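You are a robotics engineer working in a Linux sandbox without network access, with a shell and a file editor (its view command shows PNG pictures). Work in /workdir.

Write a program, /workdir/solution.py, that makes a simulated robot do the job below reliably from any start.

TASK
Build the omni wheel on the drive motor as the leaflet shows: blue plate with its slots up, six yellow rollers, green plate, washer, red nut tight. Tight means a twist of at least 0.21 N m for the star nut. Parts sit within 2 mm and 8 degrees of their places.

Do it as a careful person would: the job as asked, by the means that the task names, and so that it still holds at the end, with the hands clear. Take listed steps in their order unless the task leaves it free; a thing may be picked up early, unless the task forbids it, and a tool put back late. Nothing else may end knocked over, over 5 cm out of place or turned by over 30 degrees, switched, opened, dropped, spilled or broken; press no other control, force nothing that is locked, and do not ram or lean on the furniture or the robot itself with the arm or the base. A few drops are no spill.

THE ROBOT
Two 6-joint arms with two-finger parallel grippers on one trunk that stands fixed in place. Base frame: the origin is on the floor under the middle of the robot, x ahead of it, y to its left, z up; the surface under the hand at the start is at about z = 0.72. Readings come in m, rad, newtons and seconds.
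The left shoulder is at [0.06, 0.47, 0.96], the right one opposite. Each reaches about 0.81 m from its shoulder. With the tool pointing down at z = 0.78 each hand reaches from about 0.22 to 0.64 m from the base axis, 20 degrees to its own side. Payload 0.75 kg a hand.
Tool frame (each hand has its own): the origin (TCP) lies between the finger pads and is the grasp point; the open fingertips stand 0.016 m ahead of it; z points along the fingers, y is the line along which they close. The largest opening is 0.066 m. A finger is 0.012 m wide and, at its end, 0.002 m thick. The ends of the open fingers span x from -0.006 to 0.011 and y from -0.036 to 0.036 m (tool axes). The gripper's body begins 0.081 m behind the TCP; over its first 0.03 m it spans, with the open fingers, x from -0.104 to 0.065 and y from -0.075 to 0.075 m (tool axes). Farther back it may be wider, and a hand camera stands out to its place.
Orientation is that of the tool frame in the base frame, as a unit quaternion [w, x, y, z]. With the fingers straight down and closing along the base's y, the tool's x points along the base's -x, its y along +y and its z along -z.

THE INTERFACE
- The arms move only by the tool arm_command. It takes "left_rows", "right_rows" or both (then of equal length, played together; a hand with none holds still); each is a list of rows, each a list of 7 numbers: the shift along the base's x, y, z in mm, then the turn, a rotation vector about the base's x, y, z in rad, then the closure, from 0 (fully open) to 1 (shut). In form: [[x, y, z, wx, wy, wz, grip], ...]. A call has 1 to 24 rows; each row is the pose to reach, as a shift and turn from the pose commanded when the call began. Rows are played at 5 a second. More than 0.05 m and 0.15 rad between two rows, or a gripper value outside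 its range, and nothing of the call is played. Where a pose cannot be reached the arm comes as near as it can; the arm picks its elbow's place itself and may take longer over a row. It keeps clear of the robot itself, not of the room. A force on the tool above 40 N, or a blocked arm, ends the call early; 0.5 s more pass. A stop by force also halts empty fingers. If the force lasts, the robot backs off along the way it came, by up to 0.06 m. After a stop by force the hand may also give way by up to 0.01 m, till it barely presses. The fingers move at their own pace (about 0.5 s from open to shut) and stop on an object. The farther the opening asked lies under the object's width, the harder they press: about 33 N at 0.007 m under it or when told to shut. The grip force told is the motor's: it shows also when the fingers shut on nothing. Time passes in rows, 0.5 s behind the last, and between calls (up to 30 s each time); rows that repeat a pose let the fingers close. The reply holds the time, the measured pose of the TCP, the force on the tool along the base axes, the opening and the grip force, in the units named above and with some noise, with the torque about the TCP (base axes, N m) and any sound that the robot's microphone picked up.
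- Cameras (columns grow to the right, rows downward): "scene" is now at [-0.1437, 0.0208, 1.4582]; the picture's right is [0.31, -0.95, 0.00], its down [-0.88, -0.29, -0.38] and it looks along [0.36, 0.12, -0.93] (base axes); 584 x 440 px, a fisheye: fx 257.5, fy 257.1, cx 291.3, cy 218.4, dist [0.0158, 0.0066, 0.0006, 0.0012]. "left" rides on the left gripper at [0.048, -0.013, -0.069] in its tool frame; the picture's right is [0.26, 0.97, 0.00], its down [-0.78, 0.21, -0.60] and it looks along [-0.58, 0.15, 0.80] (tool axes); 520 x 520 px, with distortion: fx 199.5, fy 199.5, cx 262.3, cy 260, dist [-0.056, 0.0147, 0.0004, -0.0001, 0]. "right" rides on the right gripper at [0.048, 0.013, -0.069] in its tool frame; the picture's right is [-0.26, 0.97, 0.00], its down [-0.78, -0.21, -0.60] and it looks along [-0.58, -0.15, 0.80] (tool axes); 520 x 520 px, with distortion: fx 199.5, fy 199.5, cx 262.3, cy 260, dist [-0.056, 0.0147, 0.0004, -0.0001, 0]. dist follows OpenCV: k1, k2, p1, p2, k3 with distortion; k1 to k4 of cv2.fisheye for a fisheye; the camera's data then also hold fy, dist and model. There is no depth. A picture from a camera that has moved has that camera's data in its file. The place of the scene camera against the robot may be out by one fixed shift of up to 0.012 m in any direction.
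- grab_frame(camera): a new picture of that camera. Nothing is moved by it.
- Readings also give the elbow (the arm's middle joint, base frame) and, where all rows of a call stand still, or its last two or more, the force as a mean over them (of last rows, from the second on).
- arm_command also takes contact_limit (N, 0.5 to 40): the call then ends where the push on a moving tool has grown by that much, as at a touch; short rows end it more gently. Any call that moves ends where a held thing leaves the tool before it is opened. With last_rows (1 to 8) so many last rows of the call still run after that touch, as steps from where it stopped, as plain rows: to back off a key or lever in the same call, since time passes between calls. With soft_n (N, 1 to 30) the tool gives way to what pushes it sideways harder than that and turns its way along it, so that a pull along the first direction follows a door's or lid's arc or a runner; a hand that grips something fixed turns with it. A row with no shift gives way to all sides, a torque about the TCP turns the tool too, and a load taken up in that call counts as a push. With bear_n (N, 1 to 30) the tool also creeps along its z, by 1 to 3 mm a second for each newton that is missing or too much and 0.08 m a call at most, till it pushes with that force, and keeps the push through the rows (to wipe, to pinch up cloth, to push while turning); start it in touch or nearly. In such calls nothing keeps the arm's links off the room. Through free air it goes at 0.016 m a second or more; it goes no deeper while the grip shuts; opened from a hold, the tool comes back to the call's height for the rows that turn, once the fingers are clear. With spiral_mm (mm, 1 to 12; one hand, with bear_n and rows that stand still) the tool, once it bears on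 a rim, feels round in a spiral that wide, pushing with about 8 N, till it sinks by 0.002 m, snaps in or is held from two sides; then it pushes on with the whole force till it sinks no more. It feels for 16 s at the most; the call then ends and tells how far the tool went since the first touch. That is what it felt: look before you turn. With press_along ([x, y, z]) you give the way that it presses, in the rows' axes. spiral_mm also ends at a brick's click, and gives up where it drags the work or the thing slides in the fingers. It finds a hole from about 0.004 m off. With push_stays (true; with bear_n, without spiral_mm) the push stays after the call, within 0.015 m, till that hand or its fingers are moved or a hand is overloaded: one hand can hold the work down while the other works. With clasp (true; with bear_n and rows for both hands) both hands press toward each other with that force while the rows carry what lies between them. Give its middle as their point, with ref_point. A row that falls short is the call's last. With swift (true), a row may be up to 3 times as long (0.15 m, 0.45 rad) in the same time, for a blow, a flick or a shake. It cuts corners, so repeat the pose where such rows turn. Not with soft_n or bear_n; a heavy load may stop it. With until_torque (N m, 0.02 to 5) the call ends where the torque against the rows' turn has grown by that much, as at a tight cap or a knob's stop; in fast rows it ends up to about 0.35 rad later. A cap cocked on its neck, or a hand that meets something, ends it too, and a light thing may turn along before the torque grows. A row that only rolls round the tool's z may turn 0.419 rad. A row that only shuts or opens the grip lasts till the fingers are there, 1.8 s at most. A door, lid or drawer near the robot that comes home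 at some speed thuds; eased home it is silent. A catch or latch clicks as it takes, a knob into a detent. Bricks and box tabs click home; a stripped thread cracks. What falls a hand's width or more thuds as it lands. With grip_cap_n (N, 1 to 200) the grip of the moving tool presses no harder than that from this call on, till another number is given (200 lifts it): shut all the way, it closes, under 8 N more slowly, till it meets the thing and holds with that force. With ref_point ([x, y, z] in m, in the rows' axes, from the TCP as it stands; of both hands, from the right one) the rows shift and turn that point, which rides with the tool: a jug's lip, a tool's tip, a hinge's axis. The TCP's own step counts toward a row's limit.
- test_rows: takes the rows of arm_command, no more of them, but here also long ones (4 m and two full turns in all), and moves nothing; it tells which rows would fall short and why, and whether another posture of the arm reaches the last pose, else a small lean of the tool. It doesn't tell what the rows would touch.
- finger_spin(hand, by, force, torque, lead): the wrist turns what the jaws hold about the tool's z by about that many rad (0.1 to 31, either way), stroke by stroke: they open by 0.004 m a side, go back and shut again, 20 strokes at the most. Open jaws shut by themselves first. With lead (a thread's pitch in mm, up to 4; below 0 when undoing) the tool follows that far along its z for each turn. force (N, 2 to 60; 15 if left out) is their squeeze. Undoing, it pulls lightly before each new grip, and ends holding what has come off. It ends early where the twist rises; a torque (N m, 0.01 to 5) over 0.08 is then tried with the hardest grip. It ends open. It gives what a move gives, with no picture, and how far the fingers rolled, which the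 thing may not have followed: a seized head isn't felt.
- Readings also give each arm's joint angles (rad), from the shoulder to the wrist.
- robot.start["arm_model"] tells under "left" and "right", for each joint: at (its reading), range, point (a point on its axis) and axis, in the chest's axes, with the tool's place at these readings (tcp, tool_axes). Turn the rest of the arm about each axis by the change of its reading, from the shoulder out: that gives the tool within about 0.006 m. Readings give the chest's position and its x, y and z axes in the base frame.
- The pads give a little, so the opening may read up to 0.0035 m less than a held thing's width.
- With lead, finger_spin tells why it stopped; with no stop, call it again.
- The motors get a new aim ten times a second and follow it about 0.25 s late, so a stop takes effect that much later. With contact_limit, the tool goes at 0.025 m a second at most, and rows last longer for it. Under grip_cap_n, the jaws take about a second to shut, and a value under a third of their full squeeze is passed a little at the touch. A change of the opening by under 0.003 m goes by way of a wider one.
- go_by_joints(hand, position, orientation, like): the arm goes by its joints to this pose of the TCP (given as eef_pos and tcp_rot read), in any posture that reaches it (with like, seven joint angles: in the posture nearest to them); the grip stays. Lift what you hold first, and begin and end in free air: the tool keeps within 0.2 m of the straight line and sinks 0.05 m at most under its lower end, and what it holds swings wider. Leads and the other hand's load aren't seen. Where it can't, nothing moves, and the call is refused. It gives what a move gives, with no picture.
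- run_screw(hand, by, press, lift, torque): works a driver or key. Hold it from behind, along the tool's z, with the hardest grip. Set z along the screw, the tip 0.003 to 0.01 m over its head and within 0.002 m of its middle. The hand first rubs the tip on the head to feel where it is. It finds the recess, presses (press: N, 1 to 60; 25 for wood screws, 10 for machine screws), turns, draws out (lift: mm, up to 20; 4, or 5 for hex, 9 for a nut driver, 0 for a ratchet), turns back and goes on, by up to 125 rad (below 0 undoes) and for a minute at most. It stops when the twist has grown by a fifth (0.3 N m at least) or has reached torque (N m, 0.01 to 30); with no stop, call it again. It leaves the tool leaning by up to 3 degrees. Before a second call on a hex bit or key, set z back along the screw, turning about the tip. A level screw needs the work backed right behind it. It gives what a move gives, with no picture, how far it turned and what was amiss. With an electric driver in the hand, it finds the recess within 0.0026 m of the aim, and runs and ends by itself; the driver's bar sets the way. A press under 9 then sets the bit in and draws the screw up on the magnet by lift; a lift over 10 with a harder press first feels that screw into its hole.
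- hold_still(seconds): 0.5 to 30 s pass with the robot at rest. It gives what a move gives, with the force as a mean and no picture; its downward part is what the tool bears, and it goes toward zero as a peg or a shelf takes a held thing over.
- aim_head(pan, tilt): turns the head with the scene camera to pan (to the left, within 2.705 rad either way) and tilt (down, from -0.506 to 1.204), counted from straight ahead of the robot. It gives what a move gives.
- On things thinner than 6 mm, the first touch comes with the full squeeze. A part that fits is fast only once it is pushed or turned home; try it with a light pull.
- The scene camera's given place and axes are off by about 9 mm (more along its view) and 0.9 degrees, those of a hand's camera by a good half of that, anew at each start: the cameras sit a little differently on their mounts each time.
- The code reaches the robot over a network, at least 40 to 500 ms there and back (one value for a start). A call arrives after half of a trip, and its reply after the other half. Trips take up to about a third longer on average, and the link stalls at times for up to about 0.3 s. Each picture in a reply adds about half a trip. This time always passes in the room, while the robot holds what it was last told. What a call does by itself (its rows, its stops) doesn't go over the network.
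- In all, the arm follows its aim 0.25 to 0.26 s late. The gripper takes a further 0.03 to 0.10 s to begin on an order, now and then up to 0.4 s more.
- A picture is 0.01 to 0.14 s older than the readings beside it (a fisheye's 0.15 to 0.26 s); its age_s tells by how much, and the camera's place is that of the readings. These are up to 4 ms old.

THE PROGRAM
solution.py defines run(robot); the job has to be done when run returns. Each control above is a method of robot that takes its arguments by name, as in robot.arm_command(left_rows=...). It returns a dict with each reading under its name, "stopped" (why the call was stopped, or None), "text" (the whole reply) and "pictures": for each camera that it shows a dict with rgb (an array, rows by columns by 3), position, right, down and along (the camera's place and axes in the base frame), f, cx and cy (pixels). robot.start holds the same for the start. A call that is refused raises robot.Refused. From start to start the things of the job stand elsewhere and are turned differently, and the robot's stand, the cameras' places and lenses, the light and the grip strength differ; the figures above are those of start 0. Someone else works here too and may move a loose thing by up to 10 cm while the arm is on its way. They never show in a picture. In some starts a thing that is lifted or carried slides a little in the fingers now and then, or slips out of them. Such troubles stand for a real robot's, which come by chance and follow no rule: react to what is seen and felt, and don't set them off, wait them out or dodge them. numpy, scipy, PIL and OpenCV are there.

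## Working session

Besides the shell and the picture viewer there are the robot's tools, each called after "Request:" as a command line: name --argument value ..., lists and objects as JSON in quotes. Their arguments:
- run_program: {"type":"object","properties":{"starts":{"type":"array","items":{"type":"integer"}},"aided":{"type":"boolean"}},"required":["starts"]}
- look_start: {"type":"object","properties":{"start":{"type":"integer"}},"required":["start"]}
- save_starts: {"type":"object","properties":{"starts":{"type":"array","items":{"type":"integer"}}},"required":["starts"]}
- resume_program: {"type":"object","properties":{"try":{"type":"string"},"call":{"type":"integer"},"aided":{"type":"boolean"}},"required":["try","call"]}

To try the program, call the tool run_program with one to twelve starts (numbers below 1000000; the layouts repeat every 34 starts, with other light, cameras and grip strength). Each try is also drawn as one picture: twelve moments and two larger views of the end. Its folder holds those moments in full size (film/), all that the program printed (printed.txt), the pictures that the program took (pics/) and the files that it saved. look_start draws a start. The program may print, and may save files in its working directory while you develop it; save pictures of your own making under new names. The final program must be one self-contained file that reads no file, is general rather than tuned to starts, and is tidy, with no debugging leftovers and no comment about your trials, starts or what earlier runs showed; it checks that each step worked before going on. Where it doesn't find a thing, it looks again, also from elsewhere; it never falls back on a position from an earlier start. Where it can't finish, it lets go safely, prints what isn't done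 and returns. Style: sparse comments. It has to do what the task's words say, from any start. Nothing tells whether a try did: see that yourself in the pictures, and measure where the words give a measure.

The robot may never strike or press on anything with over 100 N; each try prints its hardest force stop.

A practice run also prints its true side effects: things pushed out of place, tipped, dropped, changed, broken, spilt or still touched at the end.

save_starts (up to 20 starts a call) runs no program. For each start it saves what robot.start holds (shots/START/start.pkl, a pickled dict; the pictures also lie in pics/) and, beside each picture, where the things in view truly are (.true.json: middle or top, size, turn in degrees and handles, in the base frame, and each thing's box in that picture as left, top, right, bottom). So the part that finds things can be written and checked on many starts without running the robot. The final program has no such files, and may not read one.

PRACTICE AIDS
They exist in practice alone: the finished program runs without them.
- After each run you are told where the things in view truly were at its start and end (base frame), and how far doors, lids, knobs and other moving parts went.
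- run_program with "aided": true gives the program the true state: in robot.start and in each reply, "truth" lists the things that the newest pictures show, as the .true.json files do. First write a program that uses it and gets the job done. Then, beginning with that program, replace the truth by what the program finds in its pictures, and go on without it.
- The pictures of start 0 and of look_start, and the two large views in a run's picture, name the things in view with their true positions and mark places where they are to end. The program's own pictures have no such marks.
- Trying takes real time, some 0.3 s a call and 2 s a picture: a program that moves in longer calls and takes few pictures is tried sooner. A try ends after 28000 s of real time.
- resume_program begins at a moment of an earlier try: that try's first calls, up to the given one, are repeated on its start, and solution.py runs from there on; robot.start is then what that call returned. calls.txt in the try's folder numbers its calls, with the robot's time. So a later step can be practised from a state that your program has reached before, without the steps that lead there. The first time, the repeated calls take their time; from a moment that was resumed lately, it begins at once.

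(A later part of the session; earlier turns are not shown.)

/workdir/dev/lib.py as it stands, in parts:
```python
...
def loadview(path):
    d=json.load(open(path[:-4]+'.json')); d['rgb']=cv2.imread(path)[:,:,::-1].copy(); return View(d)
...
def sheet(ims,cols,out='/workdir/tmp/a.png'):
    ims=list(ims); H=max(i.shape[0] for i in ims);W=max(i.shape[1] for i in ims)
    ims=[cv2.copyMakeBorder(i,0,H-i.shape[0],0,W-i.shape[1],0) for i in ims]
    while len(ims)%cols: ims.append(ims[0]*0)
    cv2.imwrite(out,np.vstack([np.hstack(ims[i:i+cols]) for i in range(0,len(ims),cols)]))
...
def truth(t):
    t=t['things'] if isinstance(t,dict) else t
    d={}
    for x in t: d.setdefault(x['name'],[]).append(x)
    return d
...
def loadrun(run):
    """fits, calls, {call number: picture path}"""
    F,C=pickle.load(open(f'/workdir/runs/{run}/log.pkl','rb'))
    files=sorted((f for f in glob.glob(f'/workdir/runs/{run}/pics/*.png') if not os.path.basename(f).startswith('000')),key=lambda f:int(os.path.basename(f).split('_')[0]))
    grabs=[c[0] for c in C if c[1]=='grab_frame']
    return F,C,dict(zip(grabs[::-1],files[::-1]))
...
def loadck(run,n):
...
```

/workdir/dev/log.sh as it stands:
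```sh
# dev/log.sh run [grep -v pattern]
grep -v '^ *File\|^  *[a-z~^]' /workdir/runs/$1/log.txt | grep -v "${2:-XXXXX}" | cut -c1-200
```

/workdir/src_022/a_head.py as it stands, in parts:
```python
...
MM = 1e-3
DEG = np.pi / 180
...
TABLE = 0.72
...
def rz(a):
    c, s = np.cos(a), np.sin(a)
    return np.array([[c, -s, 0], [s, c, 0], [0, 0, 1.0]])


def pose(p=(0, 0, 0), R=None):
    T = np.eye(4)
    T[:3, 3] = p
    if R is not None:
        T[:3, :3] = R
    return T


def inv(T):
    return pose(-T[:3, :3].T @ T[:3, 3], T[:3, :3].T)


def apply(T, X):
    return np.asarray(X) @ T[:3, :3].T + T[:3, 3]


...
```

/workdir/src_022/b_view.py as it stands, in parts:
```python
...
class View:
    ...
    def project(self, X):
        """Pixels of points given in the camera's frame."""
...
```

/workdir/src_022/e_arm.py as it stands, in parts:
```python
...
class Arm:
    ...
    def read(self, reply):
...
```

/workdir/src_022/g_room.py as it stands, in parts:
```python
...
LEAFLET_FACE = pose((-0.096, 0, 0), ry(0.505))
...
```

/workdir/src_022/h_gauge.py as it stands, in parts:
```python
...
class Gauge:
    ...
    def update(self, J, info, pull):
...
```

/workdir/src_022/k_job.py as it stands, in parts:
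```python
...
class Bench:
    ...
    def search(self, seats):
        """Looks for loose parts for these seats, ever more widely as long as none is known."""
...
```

```bash
cd /workdir && sed -n 370,440p runs/022_start23/log.txt | cut -c1-190; cat dev/why.py
```

```text
 210      fit#121 roller pic 210 share 0.91 n 25 odd 1 blur 0.7 d [-0.0, 0.2, -0.9, -0.4, -0.2, -0.3]
 210   448 held [1.8, 0.2, 0.0, 1.0, -3.7, -1.6] roller@[411.1, 45.5, 826.6] yaw 120.1 tilt 0.5 | err [-9.9, -3.5, -1.4] yaw 0.1 tilt 42
 210      fit#122 motor pic 210 share 0.85 n 98 odd 2 blur 0.4 d [0.4, 0.1, -0.1, 0.2, -0.0, 0.0]
 210      fit#123 blue plate pic 210 share 0.78 n 91 odd 1 blur 0.6 d [0.0, 0.0, -0.6, 0.1, 0.2, -0.1]
 210      fit#124 blue plate pic 210 share 0.80 n 94 odd 1 blur 6.4 d [0.0, -0.1, -0.6, 0.4, -0.9, 4.8]
 210   448 gate [-0.3, 0.1, -0.6, -0.2, -0.2, -0.1]
 211   452   slide [-0.5, -0.3, -5.4] extra [0.3, -0.1, -0.5] err [-0.2, 0.5, -0.4] | q-pred [1.2, 0.9, 0.9, -3.8, -3.0, 0.6] pred [0, 6, 6, 0, -11, 4]
 212   453   slide [0.1, -0.8, -2.8] extra [-0.2, 1.4, 0.8] err [-0.2, 1.0, 0.8] | q-pred [0.4, -0.9, 0.1, -1.1, -3.2, 0.2] pred [0, 4, 0, 0, 0, 2]
 213   454   slide [0.2, -1.0, -0.8] extra [6.9, -2.4, 2.5] err [-0.0, 0.1, -1.4] | q-pred [1.1, 2.5, 0.6, -4.8, -2.4, 2.7] pred [-3, 0, 0, 9, 2, -13]
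 213   454 landed [0.0, -0.1, 1.4, 0.1, -0.3, -0.5]
 214   456   slide [0.0, -0.1, -5.1] extra [0.4, 0.3, -0.6] err [0.3, 0.5, -0.1] | q-pred [-0.3, 1.0, -0.5, 0.2, -2.9, -0.6] pred [-1, 9, 0, 0, -6, 0]
 215   457   slide [-0.3, -0.5, -3.2] extra [0.6, 0.9, 0.3] err [0.3, 0.8, 1.0] | q-pred [-0.2, -1.4, 0.2, 0.3, -3.3, -0.8] pred [0, 5, 0, 0, -1, 0]
 215   457 down 0.988726810202567
 217   460   follow r err [0.3, -1.1, -8.7, -0.7, 0.1, 0.1] half [6.3, 7.7, 8.0, 2.5, 1.5, 4.6] bend 0.87
 219      fit#125 blue plate pic 219 share 0.71 n 81 odd 5 blur 0.6 d [-0.4, 0.0, -0.1, -0.4, 0.3, -1.2]
 219      fit#126 blue plate pic 219 share 0.80 n 97 odd 0 blur 5.8 d [-0.4, -0.0, -0.1, -0.4, -1.0, 2.6]
 219      fit#127 roller pic 219 share 0.91 n 22 odd 2 blur 1.6 d [1.4, -0.4, 0.1, -0.1, -0.1, -1.0]
 219   461 sits [0.3, -0.5, -0.5, -0.1, 0.0, 0.8] roller@[411.0, 44.4, 805.1] yaw 121.9 tilt 0.3 | err [-10.0, -2.6, -1.9] yaw -0.1 tilt 45
 219   461 checkpoint
 219   461 choose [[1000.0, 1000.0], [1000.0, 1000.0]]
 219   461 trouble the roller is out of reach
 220   468 checkpoint
 222   476   follow r err [0.4, -1.1, 0.3, -0.1, -0.3, 0.1] half [6.3, 7.7, 8.0, 2.5, 1.5, 4.6] bend 2.03
 223   481   follow l err [2.4, 3.4, -1.1, 0.6, 0.3, 0.7] half [5.5, 10.4, 7.8, 2.7, 1.8, 2.8] bend 1.04
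 224      fit#128 green plate pic 224 share 0.96 n 158 odd 1 blur 1.1 d [0.2, -0.1, -0.6, 0.1, 0.3, 0.5]
 224      fit#129 roller pic 224 share 0.85 n 16 odd 3 blur 3.0 d [2.1, -6.3, 17.0, 1.9, -13.0, 6.4]
 224   481 spotted roller@[555.5, 88.9, 728.6] yaw -74.9 tilt 0.1 | err [-10.5, -3.1, -1.4] yaw 1.1 tilt 0
 224      fit#130 roller pic 224 share 0.88 n 16 odd 2 blur 2.9 d [-0.6, -5.4, 14.7, -0.6, 7.1, -4.3]
 224   481 spotted roller@[559.3, 48.3, 728.7] yaw 83.7 tilt 0.0 | err [-11.7, -3.7, -1.3] yaw -1.3 tilt 11
 224   481 choose [[1000.0, 1000.0], [1000.0, 1000.0]]
 224   481 trouble the roller is out of reach
 225   488 checkpoint
 226   490   follow l err [1.1, 0.8, -3.9, 0.3, 0.3, 0.2] half [5.0, 9.9, 7.8, 2.9, 2.7, 2.8] bend 1.05
 227      fit#131 green plate pic 227 share 0.95 n 158 odd 0 blur 0.3 d [0.2, -0.1, -0.1, -0.1, 0.2, 0.0]
 227      fit#132 roller pic 227 share 0.94 n 18 odd 2 blur 3.0 d [2.6, -6.2, 17.3, -0.0, 0.1, 1.0]
 227   490 spotted roller@[555.0, 89.0, 728.5] yaw -75.8 tilt 0.0 | err [-11.0, -3.0, -1.5] yaw 0.2 tilt 0
 227      fit#133 roller pic 227 share 0.48 n 8 odd 0 blur 2.9 d [0.6, 3.0, -6.6, 0.2, 0.3, -0.4]
 228   496   follow l err [4.6, 2.8, 2.8, -0.3, -0.5, 0.8] half [6.3, 11.2, 7.7, 2.9, 2.7, 2.8] bend 1.26
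 229      fit#134 nut pic 229 share 0.99 n 48 odd 4 blur 2.1 d [-2.9, 0.6, -2.1, 0.2, -0.1, 0.4]
 230   499   follow l err [-0.8, 0.0, -1.7, 0.1, -0.0, -0.1] half [5.1, 11.8, 7.6, 3.1, 2.8, 2.9] bend 1.38
 231      fit#135 nut pic 231 share 1.00 n 33 odd 0 blur 0.6 d [-0.3, 0.3, -0.8, 0.4, -0.0, 0.0]
 232   501   follow l err [0.4, -0.9, 0.8, -0.1, 0.0, 0.1] half [4.7, 12.7, 7.6, 3.1, 3.0, 2.9] bend 1.57
 233      fit#136 nut pic 233 share 1.00 n 24 odd 0 blur 0.7 d [-0.0, 0.2, 0.5, 0.3, -0.1, 0.1]
 233   501 choose [[1000.0, 1000.0]]
 233   501 trouble the roller is out of reach
 234   505 checkpoint
 235   507   follow l err [0.2, 1.7, 0.4, 0.1, -0.4, 0.3] half [4.7, 12.6, 7.7, 3.1, 3.0, 2.9] bend 1.46
 236      fit#137 roller pic 236 share 0.87 n 12 odd 6 blur 2.3 d [4.5, -7.8, 16.6, 0.4, -1.7, 1.6]
 236   507 spotted roller@[560.1, 48.6, 728.8] yaw -92.6 tilt 0.0 | err [-10.9, -3.4, -1.2] yaw 2.4 tilt 11
 236   507 choose [[1000.0, 1000.0]]
 236   507 trouble the roller is out of reach
 237   511 checkpoint
 238   514   follow l err [0.4, 2.8, 0.1, 0.6, 0.2, 0.0] half [4.6, 12.5, 8.5, 3.2, 3.0, 2.9] bend 1.05
 239      fit#138 green plate pic 239 share 0.94 n 155 odd 0 blur 1.6 d [0.1, 0.7, -0.2, 0.0, -0.1, 0.0]
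 239      fit#139 roller pic 239 share 0.91 n 17 odd 3 blur 2.9 d [2.3, -6.6, 17.6, 2.0, -12.3, 8.4]
 239   514 spotted roller@[555.5, 88.7, 728.6] yaw -75.5 tilt 0.1 | err [-10.5, -3.3, -1.4] yaw 0.5 tilt 0
 239      fit#140 roller pic 239 share 0.47 n 8 odd 0 blur 2.8 d [0.5, 0.1, -1.4, -0.1, 4.6, -2.6]
 239   514 choose [[1000.0, 1000.0]]
 239   514 trouble the roller is out of reach
 240   519 checkpoint
 241   523   follow l err [0.5, -1.6, -0.4, -0.2, -0.2, 0.2] half [4.3, 12.9, 7.7, 2.3, 3.0, 3.6] bend 1.45
 242      fit#141 roller pic 242 share 0.86 n 12 odd 4 blur 2.3 d [3.5, -6.4, 13.5, 0.9, -1.0, 1.3]
 242   523 spotted roller@[559.0, 48.2, 728.9] yaw -92.0 tilt 0.0 | err [-12.0, -3.8, -1.1] yaw 3.0 tilt 11
 242   523 choose [[1000.0, 1000.0]]
 242   523 trouble the roller is out of reach
 243   526 checkpoint
 244   530   follow l err [1.4, 0.6, -0.7, -0.1, -0.0, -0.0] half [4.5, 13.2, 7.7, 2.0, 3.0, 4.0] bend 1.05
 245      fit#142 green plate pic 245 share 0.96 n 158 odd 0 blur 1.6 d [-0.6, 0.0, -0.4, -0.1, -0.1, -0.1]
 245      fit#143 roller pic 245 share 0.99 n 19 odd 2 blur 2.9 d [2.4, -6.3, 16.4, 0.3, 0.8, 1.5]
 245   530 spotted roller@[555.2, 88.5, 728.6] yaw -75.6 tilt 0.1 | err [-10.8, -3.5, -1.4] yaw 0.4 tilt 0
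 245      fit#144 roller pic 245 share 0.47 n 8 odd 0 blur 2.9 d [0.5, -0.7, -1.1, -0.3, 4.7, -2.8]
"""why.py RUN call kind x y : best ways to take a thing at a checkpoint"""
exec(open('/workdir/dev/lib.py').read())
def mmdeg(d): return 0
def ck(run,n):
    ns=sorted(int(f.split('ck')[-1][:-4]) for f in glob.glob(f'/workdir/runs/{run}/ck*.pkl')); n=max(k for k in ns if k<=max(n,ns[0]))
    return loadck(run,n)[0]
def why(job,t,top=5,grips=None):
    rows=[]; obs=job.obstacles(t); names=['wall','deck','stand']+[x.kind.name for x in job.gauge.things if not x.holder and x is not t]
    for a in job.arms:
        for gi,g in enumerate(grips or t.kind.grips):
            hand=Hand(g.opening)
            for w in t.kind.twins:
                T=t.T@w@g.T; lean=np.arccos(np.clip(-T[2,2],-1,1))
                if lean>1.0: continue
                q=a.true.ik(T); e=a.chain.ease(q)
                if e<-0.05: continue
                q2=a.true.ik(shifted(T,HOVER*UP)); e2=a.chain.ease(q2)
                if e2<-0.05: continue
                body,tips=hand.lowest(T)
                if tips<TABLE-0.002: continue
                cl=[(c.min(),nm,part) for nm,o in zip(names,obs) for c,part in zip(hand.clearance(a.true,[q,q2],[o])[:2],('body','finger'))]
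                cl.sort(); c=cl[0][0]
                rows.append((min(c*15,e,e2),f"{a.name[0]}{gi} lean {lean/DEG:.0f} ease {e:.2f}/{e2:.2f} "+' '.join(f'{p}-{n} {c*1e3:.1f}' for c,n,p in cl[:2])+f" tips {(tips-TABLE)*1e3:.1f} q {q.round(2)}"))
    for r in sorted(rows,reverse=True)[:top]: print('      ',r[1])
if sys.argv[0].endswith('why.py'):
    job=ck(sys.argv[1],int(sys.argv[2])); p=np.array([float(x) for x in sys.argv[3:5]])
    t=min(job.loose,key=lambda t:np.linalg.norm(t.T[:2,3]-p)); print(t.kind.name,t.T[:3,3],heading(t.T[:3,0])/DEG,'motor',job.motor.T[:3,3],[s.kind.name[0] for s in job.seats if s.part]); why(job,t)
```

```bash
cd /workdir && sh dev/log.sh 022_start23 "fit#\|follow\|slide\|checkpoint\|seen\|gate\|landed\| held " | head -60; python3 dev/why.py 022_start23 30 0.555 0.089;  python3 dev/why.py 022_start23 30 0.56 0.048; python3 dev/why.py 022_start23 219 0.555 0.089;  python3 dev/why.py 022_start23 219 0.56 0.048
```

```text
  19    82 leads {'blue plate': 1, 'roller': 4, 'green plate': 1, 'nut': 1}
  19    82 motor motor@[446.8, 59.9, 718.5] yaw 0.4 tilt 0.1 leaflet [0.5227 0.3456] 0.8864245900096086 2
  22   103 spotted green plate@[496.2, -77.5, 725.4] yaw -18.7 tilt 1.1 | err [-6.8, -1.5, -2.6] yaw 0.3 tilt 0
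  22   103 spotted roller@[555.7, 89.5, 728.5] yaw -75.2 tilt 0.0 | err [-10.3, -2.5, -1.5] yaw 0.8 tilt 0
  22   103 spotted roller@[560.1, 49.4, 728.4] yaw -92.8 tilt 0.0 | err [-10.9, -2.6, -1.6] yaw 2.2 tilt 11
  24   108 shadow roller@[555.9, 89.9, 728.4] yaw -75.6 tilt 0.0 | err [-10.1, -2.1, -1.6] yaw 0.4 tilt 0 inf inf
  24   108 shadow roller@[561.4, 49.5, 727.9] yaw -92.8 tilt 0.0 | err [-9.6, -2.5, -2.1] yaw 2.2 tilt 11 inf inf
  27   124 spotted blue plate@[345.3, -114.9, 742.2] yaw -4.3 tilt 0.5 | err [-9.7, -3.9, 0.2] yaw 0.7 tilt 0
  27   124 spotted roller@[281.9, 35.5, 732.1] yaw -88.5 tilt 0.0 | err [-12.1, -5.5, 2.1] yaw 1.5 tilt 0
  27   124 spotted roller@[318.5, -19.1, 733.3] yaw 69.1 tilt 0.0 | err [-12.5, -6.1, 3.3] yaw -2.9 tilt 0
  27   124 spotted washer@[365.7, -195.5, 744.8] yaw 0.1 tilt 0.2 | err [-11.3, -2.5, 3.8] yaw 0.0 tilt 0
  27   124 choose [[3.9]]
  27   124 plan right blue plate@[344.3, -115.1, 742.4] yaw -4.2 tilt 0.5 | err [-10.7, -4.1, 0.4] yaw 0.8 tilt 0 5 0
  39   145 closed 0.0448 28.1
  59   181 spotted blue plate@[439.3, 62.0, 803.7] yaw -27.4 tilt 0.8 | err [-10.7, -3.0, -1.3] yaw 0.6 tilt 0
  61   186 sits [0.5, -0.5, -1.9, 0.3, 0.7, 2.2] blue plate@[439.5, 61.9, 803.5] yaw -27.4 tilt 0.8 | err [-10.5, -3.1, -1.5] yaw 0.6 tilt 0
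  63   189 spotted nut@[343.9, 84.2, 730.6] yaw -3.1 tilt 0.1 | err [-8.1, 1.2, -1.4] yaw 0.9 tilt 0
  63   189 spotted roller@[243.3, 183.6, 728.9] yaw 50.1 tilt 0.0 | err [-8.7, -0.4, -1.1] yaw -0.9 tilt 0
  63   189 spotted roller@[276.2, 127.4, 728.6] yaw -78.3 tilt 0.1 | err [-8.8, -0.6, -1.4] yaw -2.3 tilt 0
  63   189 choose [[1000.0, 1000.0, 1000.0, 1000.0, 1000.0, 1000.0], [1000.0, 1000.0, 1000.0, 1000.0, 1000.0, 1000.0], [3.3, 3.5, 3.5, 2.9, 3.2, 3.3], [3.2, 3.4, 3.4, 2.8, 3.1, 3.2], [3.4, 3.6, 3.5, 3
  63   189 plan left roller@[243.1, 183.4, 729.0] yaw 50.1 tilt 0.0 | err [-8.9, -0.6, -1.0] yaw -0.9 tilt 0 0 0
  76   215 closed 0.0208 27.7
  89   236 down 0.10483360011925846
  93   240 sits [-2.9, 0.3, -2.2, -3.6, 1.7, 3.3] roller@[466.8, 46.0, 802.4] yaw 64.8 tilt 3.6 | err [-12.2, -2.0, -4.6] yaw 4.8 tilt 45
  93   240 choose [[1000.0, 1000.0, 1000.0, 1000.0, 1000.0], [1000.0, 1000.0, 1000.0, 1000.0, 1000.0], [3.8, 3.4, 2.8, 3.2, 3.7], [3.7, 3.3, 2.8, 3.1, 3.6], [3.3, 2.9, 2.4, 2.7, 3.2]]
  93   240 plan left roller@[286.4, 41.0, 727.2] yaw -94.6 tilt 3.0 | err [1.4, -87.0, -2.8] yaw -18.6 tilt 0 0 3
 116   284 closed 0.0264 28.6
 117   285 trouble the grip on the roller failed
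 119   288 choose [[1000.0, 1000.0, 1000.0, 1000.0, 1000.0], [1000.0, 1000.0, 1000.0, 1000.0, 1000.0], [5.9, 6.2, 7.1, 4.3, 4.8], [3.7, 3.4, 2.8, 3.1, 3.7], [3.3, 2.9, 2.4, 2.7, 3.2]]
 119   288 plan left roller@[276.1, 127.1, 728.8] yaw -78.2 tilt 0.1 | err [-8.9, -0.9, -1.2] yaw -2.2 tilt 0 0 1
 150   331 closed 0.0206 27.8
 162   352 down -1.5931884970685761
 166   356 sits [0.1, -0.1, -0.6, -0.3, -0.7, 1.2] roller@[439.3, 94.9, 805.0] yaw -178.2 tilt 0.5 | err [-9.7, -4.1, -2.0] yaw 0.8 tilt 15
 166   356 choose [[1000.0, 1000.0, 1000.0, 1000.0], [1000.0, 1000.0, 1000.0, 1000.0], [6.1, 7.3, 4.3, 4.7], [3.8, 3.0, 3.1, 3.5]]
 166   356 plan left roller@[318.9, -18.4, 732.9] yaw 68.8 tilt 0.0 | err [21.9, -61.4, 2.9] yaw -23.2 tilt 11 0 1
 176   379 closed 0.021 28.0
 187   399 down -0.7411451890086962
 191   403 sits [1.4, -0.4, -1.8, -1.0, -0.0, -0.6] roller@[411.5, 78.2, 803.6] yaw 59.2 tilt 0.4 | err [-9.5, -3.8, -3.4] yaw 0.2 tilt 15
 191   403 choose [[1000.0, 1000.0, 1000.0], [1000.0, 1000.0, 1000.0], [6.2, 4.4, 4.7]]
 191   403 plan right roller@[288.8, 39.5, 728.0] yaw -90.5 tilt 0.3 | err [-132.2, -42.5, -79.0] yaw 30.5 tilt 15 0 1
 202   430 closed 0.0207 27.6
 215   457 down 0.988726810202567
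 219   461 sits [0.3, -0.5, -0.5, -0.1, 0.0, 0.8] roller@[411.0, 44.4, 805.1] yaw 121.9 tilt 0.3 | err [-10.0, -2.6, -1.9] yaw -0.1 tilt 45
 219   461 choose [[1000.0, 1000.0], [1000.0, 1000.0]]
 219   461 trouble the roller is out of reach
 224   481 spotted roller@[555.5, 88.9, 728.6] yaw -74.9 tilt 0.1 | err [-10.5, -3.1, -1.4] yaw 1.1 tilt 0
 224   481 spotted roller@[559.3, 48.3, 728.7] yaw 83.7 tilt 0.0 | err [-11.7, -3.7, -1.3] yaw -1.3 tilt 11
 224   481 choose [[1000.0, 1000.0], [1000.0, 1000.0]]
 224   481 trouble the roller is out of reach
 227   490 spotted roller@[555.0, 89.0, 728.5] yaw -75.8 tilt 0.0 | err [-11.0, -3.0, -1.5] yaw 0.2 tilt 0
 233   501 choose [[1000.0, 1000.0]]
 233   501 trouble the roller is out of reach
 236   507 spotted roller@[560.1, 48.6, 728.8] yaw -92.6 tilt 0.0 | err [-10.9, -3.4, -1.2] yaw 2.4 tilt 11
 236   507 choose [[1000.0, 1000.0]]
 236   507 trouble the roller is out of reach
 239   514 spotted roller@[555.5, 88.7, 728.6] yaw -75.5 tilt 0.1 | err [-10.5, -3.3, -1.4] yaw 0.5 tilt 0
 239   514 choose [[1000.0, 1000.0]]
 239   514 trouble the roller is out of reach
 242   523 spotted roller@[559.0, 48.2, 728.9] yaw -92.0 tilt 0.0 | err [-12.0, -3.8, -1.1] yaw 3.0 tilt 11
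 242   523 choose [[1000.0, 1000.0]]
roller [0.5559 0.0899 0.7284] -75.62643806294103 motor [0.4406 0.0622 0.72  ] []
       l24 lean 28 ease 0.10/0.18 body-stand -11.8 body-motor -11.4 tips 5.9 q [-0.83  1.12  0.86  0.64  0.96  1.55]
       l17 lean 20 ease 0.01/0.08 body-stand -14.0 finger-stand -0.9 tips -1.1 q [-0.78  1.21  0.64  0.46  1.1   0.02]
       l9 lean 20 ease 0.01/0.08 body-stand -15.3 body-motor -2.3 tips -1.0 q [-0.78  1.21  0.65  0.46  1.1   0.28]
       l5 lean 20 ease 0.02/0.09 body-stand -15.5 body-motor -6.1 tips -1.0 q [-0.79  1.2   0.66  0.46  1.09  0.8 ]
       l23 lean 35 ease 0.13/0.20 body-motor -16.1 body-stand -14.7 tips 6.2 q [-0.86  1.1   0.95  0.82  0.89 -1.56]
roller [0.5614 0.0495 0.7279] -92.80129612110191 motor [0.4406 0.0622 0.72  ] []
       r8 lean 50 ease -0.01/0.08 finger-motor 8.3 body-green plate 9.5 tips -1.6 q [ 0.76  1.23  0.8   0.41  0.27 -1.03]
       l24 lean 22 ease -0.03/0.04 body-stand -1.1 body-motor 4.6 tips 6.5 q [-0.8   1.26  0.54  0.41  1.05 -1.12]
       l24 lean 22 ease -0.01/0.06 body-motor -2.6 body-stand 1.2 tips 6.5 q [-0.82  1.24  0.59  0.42  1.03  2.  ]
       l23 lean 22 ease -0.04/0.03 body-stand -0.9 body-motor 2.9 tips 7.6 q [-0.81  1.26  0.53  0.41  1.06 -0.92]
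       l0 lean 22 ease -0.04/0.03 body-stand 0.2 body-motor 3.8 tips 8.9 q [-0.81  1.27  0.52  0.41  1.06 -0.73]
roller [0.5555 0.0892 0.7288] -75.88541023984067 motor [0.4397 0.0622 0.7195] ['b', 'r', 'r', 'r', 'r']
       l5 lean 20 ease -0.01/0.07 body-stand -15.1 body-blue plate -13.8 tips -0.6 q [-0.79  1.23  0.61  0.45  1.12  0.81]
       l17 lean 20 ease -0.01/0.06 body-roller -15.5 body-stand -13.3 tips -0.7 q [-0.78  1.24  0.59  0.45  1.13  0.03]
       l9 lean 20 ease -0.01/0.06 body-blue plate -15.5 body-stand -14.8 tips -0.6 q [-0.78  1.23  0.59  0.45  1.13  0.29]
       l23 lean 35 ease 0.11/0.19 body-motor -15.7 body-stand -14.5 tips 6.6 q [-0.85  1.11  0.92  0.82  0.91 -1.55]
       l13 lean 20 ease -0.00/0.07 body-stand -16.1 body-blue plate -9.8 tips -0.7 q [-0.79  1.22  0.62  0.45  1.12  1.06]
roller [0.5607 0.0486 0.7284] -93.20014862178944 motor [0.4397 0.0622 0.7195] ['b', 'r', 'r', 'r', 'r']
       r8 lean 50 ease -0.00/0.09 body-blue plate -5.0 body-roller 3.2 tips -1.1 q [ 0.76  1.22  0.8   0.41  0.27 -1.02]
       l14 lean 25 ease 0.11/0.18 body-blue plate -9.7 body-stand -5.9 tips -1.4 q [-0.74  1.11  0.87  0.17  0.7   1.56]
       l14 lean 20 ease 0.01/0.08 body-stand -9.9 body-blue plate -4.9 tips 0.0 q [-0.72  1.21  0.63  0.06  0.94  1.63]
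       l6 lean 24 ease 0.08/0.15 body-stand -9.9 body-blue plate -7.2 tips -0.7 q [-0.72  1.14  0.79  0.07  0.78  1.37]
       r16 lean 54 ease -0.05/-0.02 body-motor -10.4 body-blue plate -9.6 tips -0.7 q [ 0.81  1.21  0.88 -0.72  0.15  0.33]
```

```bash
cd /workdir; ls runs/022_start23/film | head -20
```

```text
00_0s.png
01_13s.png
02_69s.png
03_103s.png
04_129s.png
05_163s.png
06_200s.png
07_249s.png
08_300s.png
09_365s.png
10_468s.png
11_530s.png
```

View /workdir/runs/022_start23/film.png

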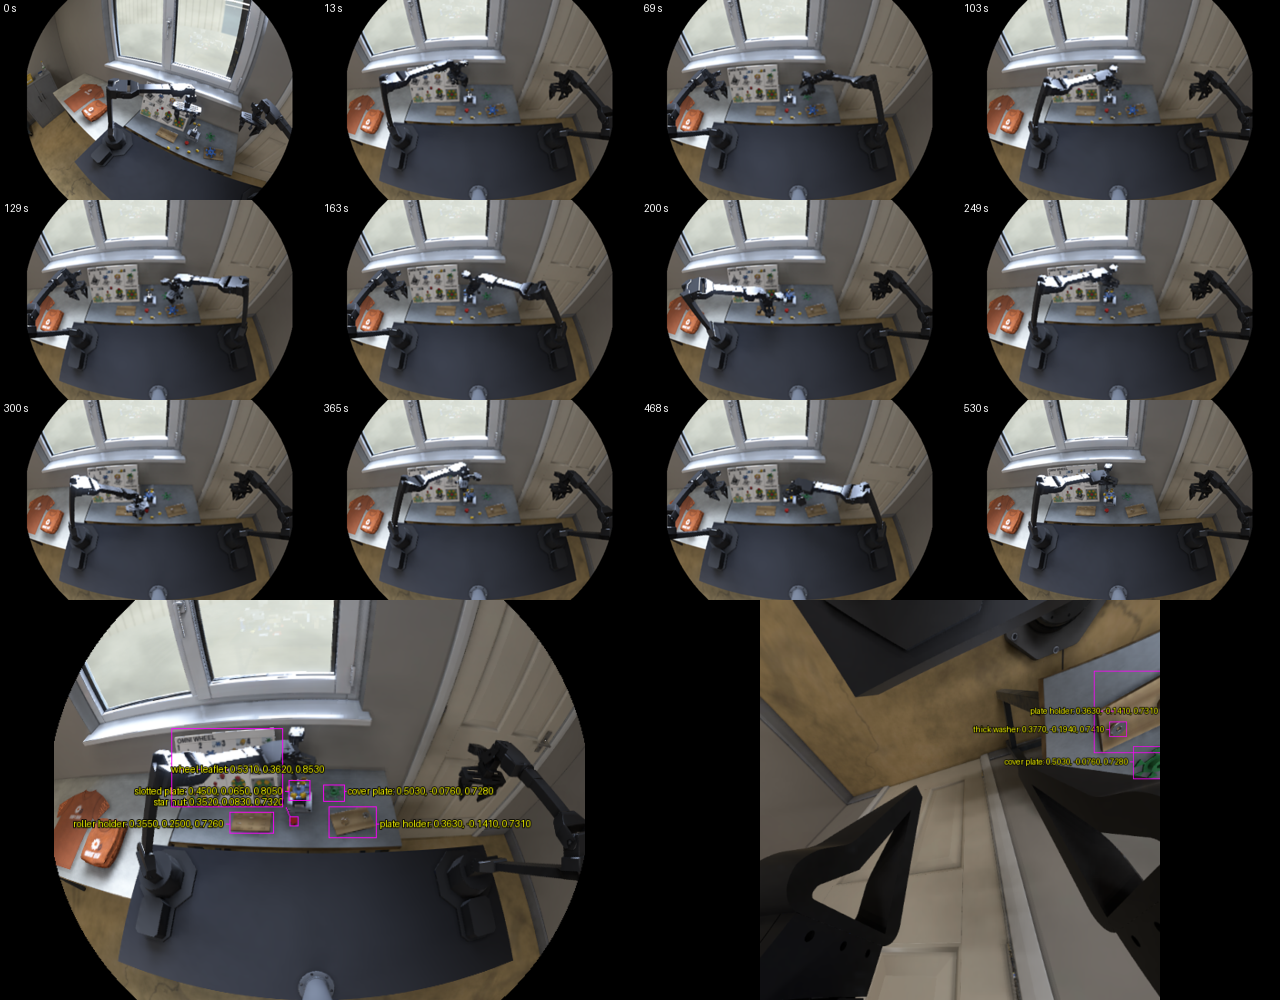

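```bash
cd /workdir && cat > tmp/s.py <<'E'
exec(open('dev/lib.py').read())
import re
for run in sorted(glob.glob('runs/02[12]_*')):
    s=int(run.split('start')[1]); T={}
    for f in glob.glob(f'shots/{s}/**/*.true.json',recursive=True): T.update(truth(json.load(open(f))))
    F,C=pickle.load(open(run+'/log.pkl','rb'))
    for c in C[:60]:
        if c[3].get('truth'): T.update({k:v for k,v in truth(c[3]['truth']).items() if k=='wheel leaflet'})
    l=T['wheel leaflet'][0]
    txt=open(run+'/log.txt').read(); m=re.search(r'motor motor@\[(.*?)\] yaw (\S+) .*leaflet \[(.*?)\] (\S+)',txt)
    mo=np.array(eval(m.group(1)))[:2]/1e3; le=np.array([float(x) for x in m.group(3).split()])
    mt=np.round((mo-[0,0.015])/0.05)*0.05+[0,0.015]
    ns=sorted(int(f.split('ck')[-1][:-4]) for f in glob.glob(f'{run}/ck*.pkl')); j=loadck(run[5:],ns[min(4,len(ns)-1)])[0]
    print(run[5:],'rel err',np.round(((le-mo)-(l['centre'][:2]-mt))*1e3),'later',np.round(((le-j.motor.T[:2,3])-(l['centre'][:2]-mt))*1e3),'yaw err',round(float(m.group(4))-(l['yaw']+90),1),'motor yaw',m.group(2))
E
python3 tmp/s.py
```

```text
021_start11 rel err [-1. -0.] later [ 1. -2.] yaw err 0.3 motor yaw 0.5
021_start14 rel err [2. 1.] later [ 2. -1.] yaw err 0.0 motor yaw 0.0
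021_start16 rel err [6. 3.] later [9. 5.] yaw err -0.9 motor yaw -0.4
021_start17 rel err [-2.  0.] later [ 2. -1.] yaw err 0.5 motor yaw 0.8
021_start19 rel err [-2.  1.] later [1. 2.] yaw err 0.6 motor yaw 0.4
021_start2 rel err [-2. -0.] later [ 5. -3.] yaw err 0.3 motor yaw 0.5
021_start24 rel err [-3. -1.] later [ 0. -2.] yaw err -0.3 motor yaw 0.4
021_start26 rel err [-3.  3.] later [1. 1.] yaw err 0.4 motor yaw 0.8
021_start27 rel err [3. 5.] later [-1.  2.] yaw err 0.1 motor yaw 0.4
021_start32 rel err [-0.  0.] later [-5. -2.] yaw err 0.1 motor yaw 0.3
021_start8 rel err [2. 1.] later [7. 1.] yaw err 0.0 motor yaw 0.0
021_start9 rel err [-3.  0.] later [0. 0.] yaw err 0.3 motor yaw 0.7
022_start1 rel err [-3. -2.] later [-4. -9.] yaw err 0.4 motor yaw 0.7
022_start12 rel err [0. 0.] later [1. 0.] yaw err 0.3 motor yaw 0.2
022_start13 rel err [-0. -7.] later [ -2. -13.] yaw err -1.4 motor yaw -0.2
022_start16 rel err [6. 2.] later [9. 4.] yaw err -0.6 motor yaw -0.3
022_start19 rel err [ 0. -6.] later [ 4. -5.] yaw err -1.6 motor yaw 0.4
022_start20 rel err [1. 0.] later [ 4. -4.] yaw err -0.1 motor yaw 0.2
022_start21 rel err [2. 2.] later [1. 1.] yaw err 0.4 motor yaw 0.3
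022_start23 rel err [ -5. -11.] later [  3. -14.] yaw err -2.1 motor yaw 0.4
022_start26 rel err [-2.  4.] later [3. 2.] yaw err 0.2 motor yaw 0.8
022_start30 rel err [-0.  1.] later [-1. -4.] yaw err -0.0 motor yaw 0.4
022_start33 rel err [1. 2.] later [3. 3.] yaw err -0.2 motor yaw 0.3
022_start9 rel err [-4.  0.] later [0. 1.] yaw err 0.6 motor yaw 0.7
```

```bash
cd /workdir && cat > tmp/s.py <<'E'
exec(open('dev/lib.py').read())
run='022_start23'
F,C,P=loadrun(run); ims=[]
import re
txt=open('runs/'+run+'/log.txt').read(); m=re.search(r'motor motor@\[(.*?)\] yaw (\S+) .*leaflet \[(.*?)\] (\S+)',txt)
mo=np.array(eval(m.group(1)))/1e3; le=np.array([float(x) for x in m.group(3).split()]); ya=float(m.group(4))
M=pose(mo,rz(float(m.group(2))*DEG)); E=inv(M)@pose([*le,TABLE],rz(ya*DEG)); TR=pose([0.081,0.297,0],rz(3*DEG))
corners = np.array([(0, -210, 300), (0, -210, 0), (0, 210, 0), (0, 210, 300),(0,-210,300)]) * MM
rim = apply(LEAFLET_FACE,np.vstack([np.linspace(a, b, 60) for a, b in zip(corners, corners[1:])]))
for f in F:
    if f['name']=='motor' and f['n']<25 and f['share']>0.6:
        v=loadview(P[f['n']]); im=v.rgb.astype(np.uint8)[:,:,::-1].copy()
        for T,col in((E,(0,0,255)),(TR,(0,255,0))):
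            X=apply(f['T']@T,rim)
            for q,x in zip(v.project(X),X):
                if x[2]>0.03 and abs(q).max()<2000: cv2.circle(im,(int(q[0]),int(q[1])),1,col,-1)
        ims.append(im)
sheet(ims,3)
E
python3 tmp/s.py
```

```text
(no output)
```

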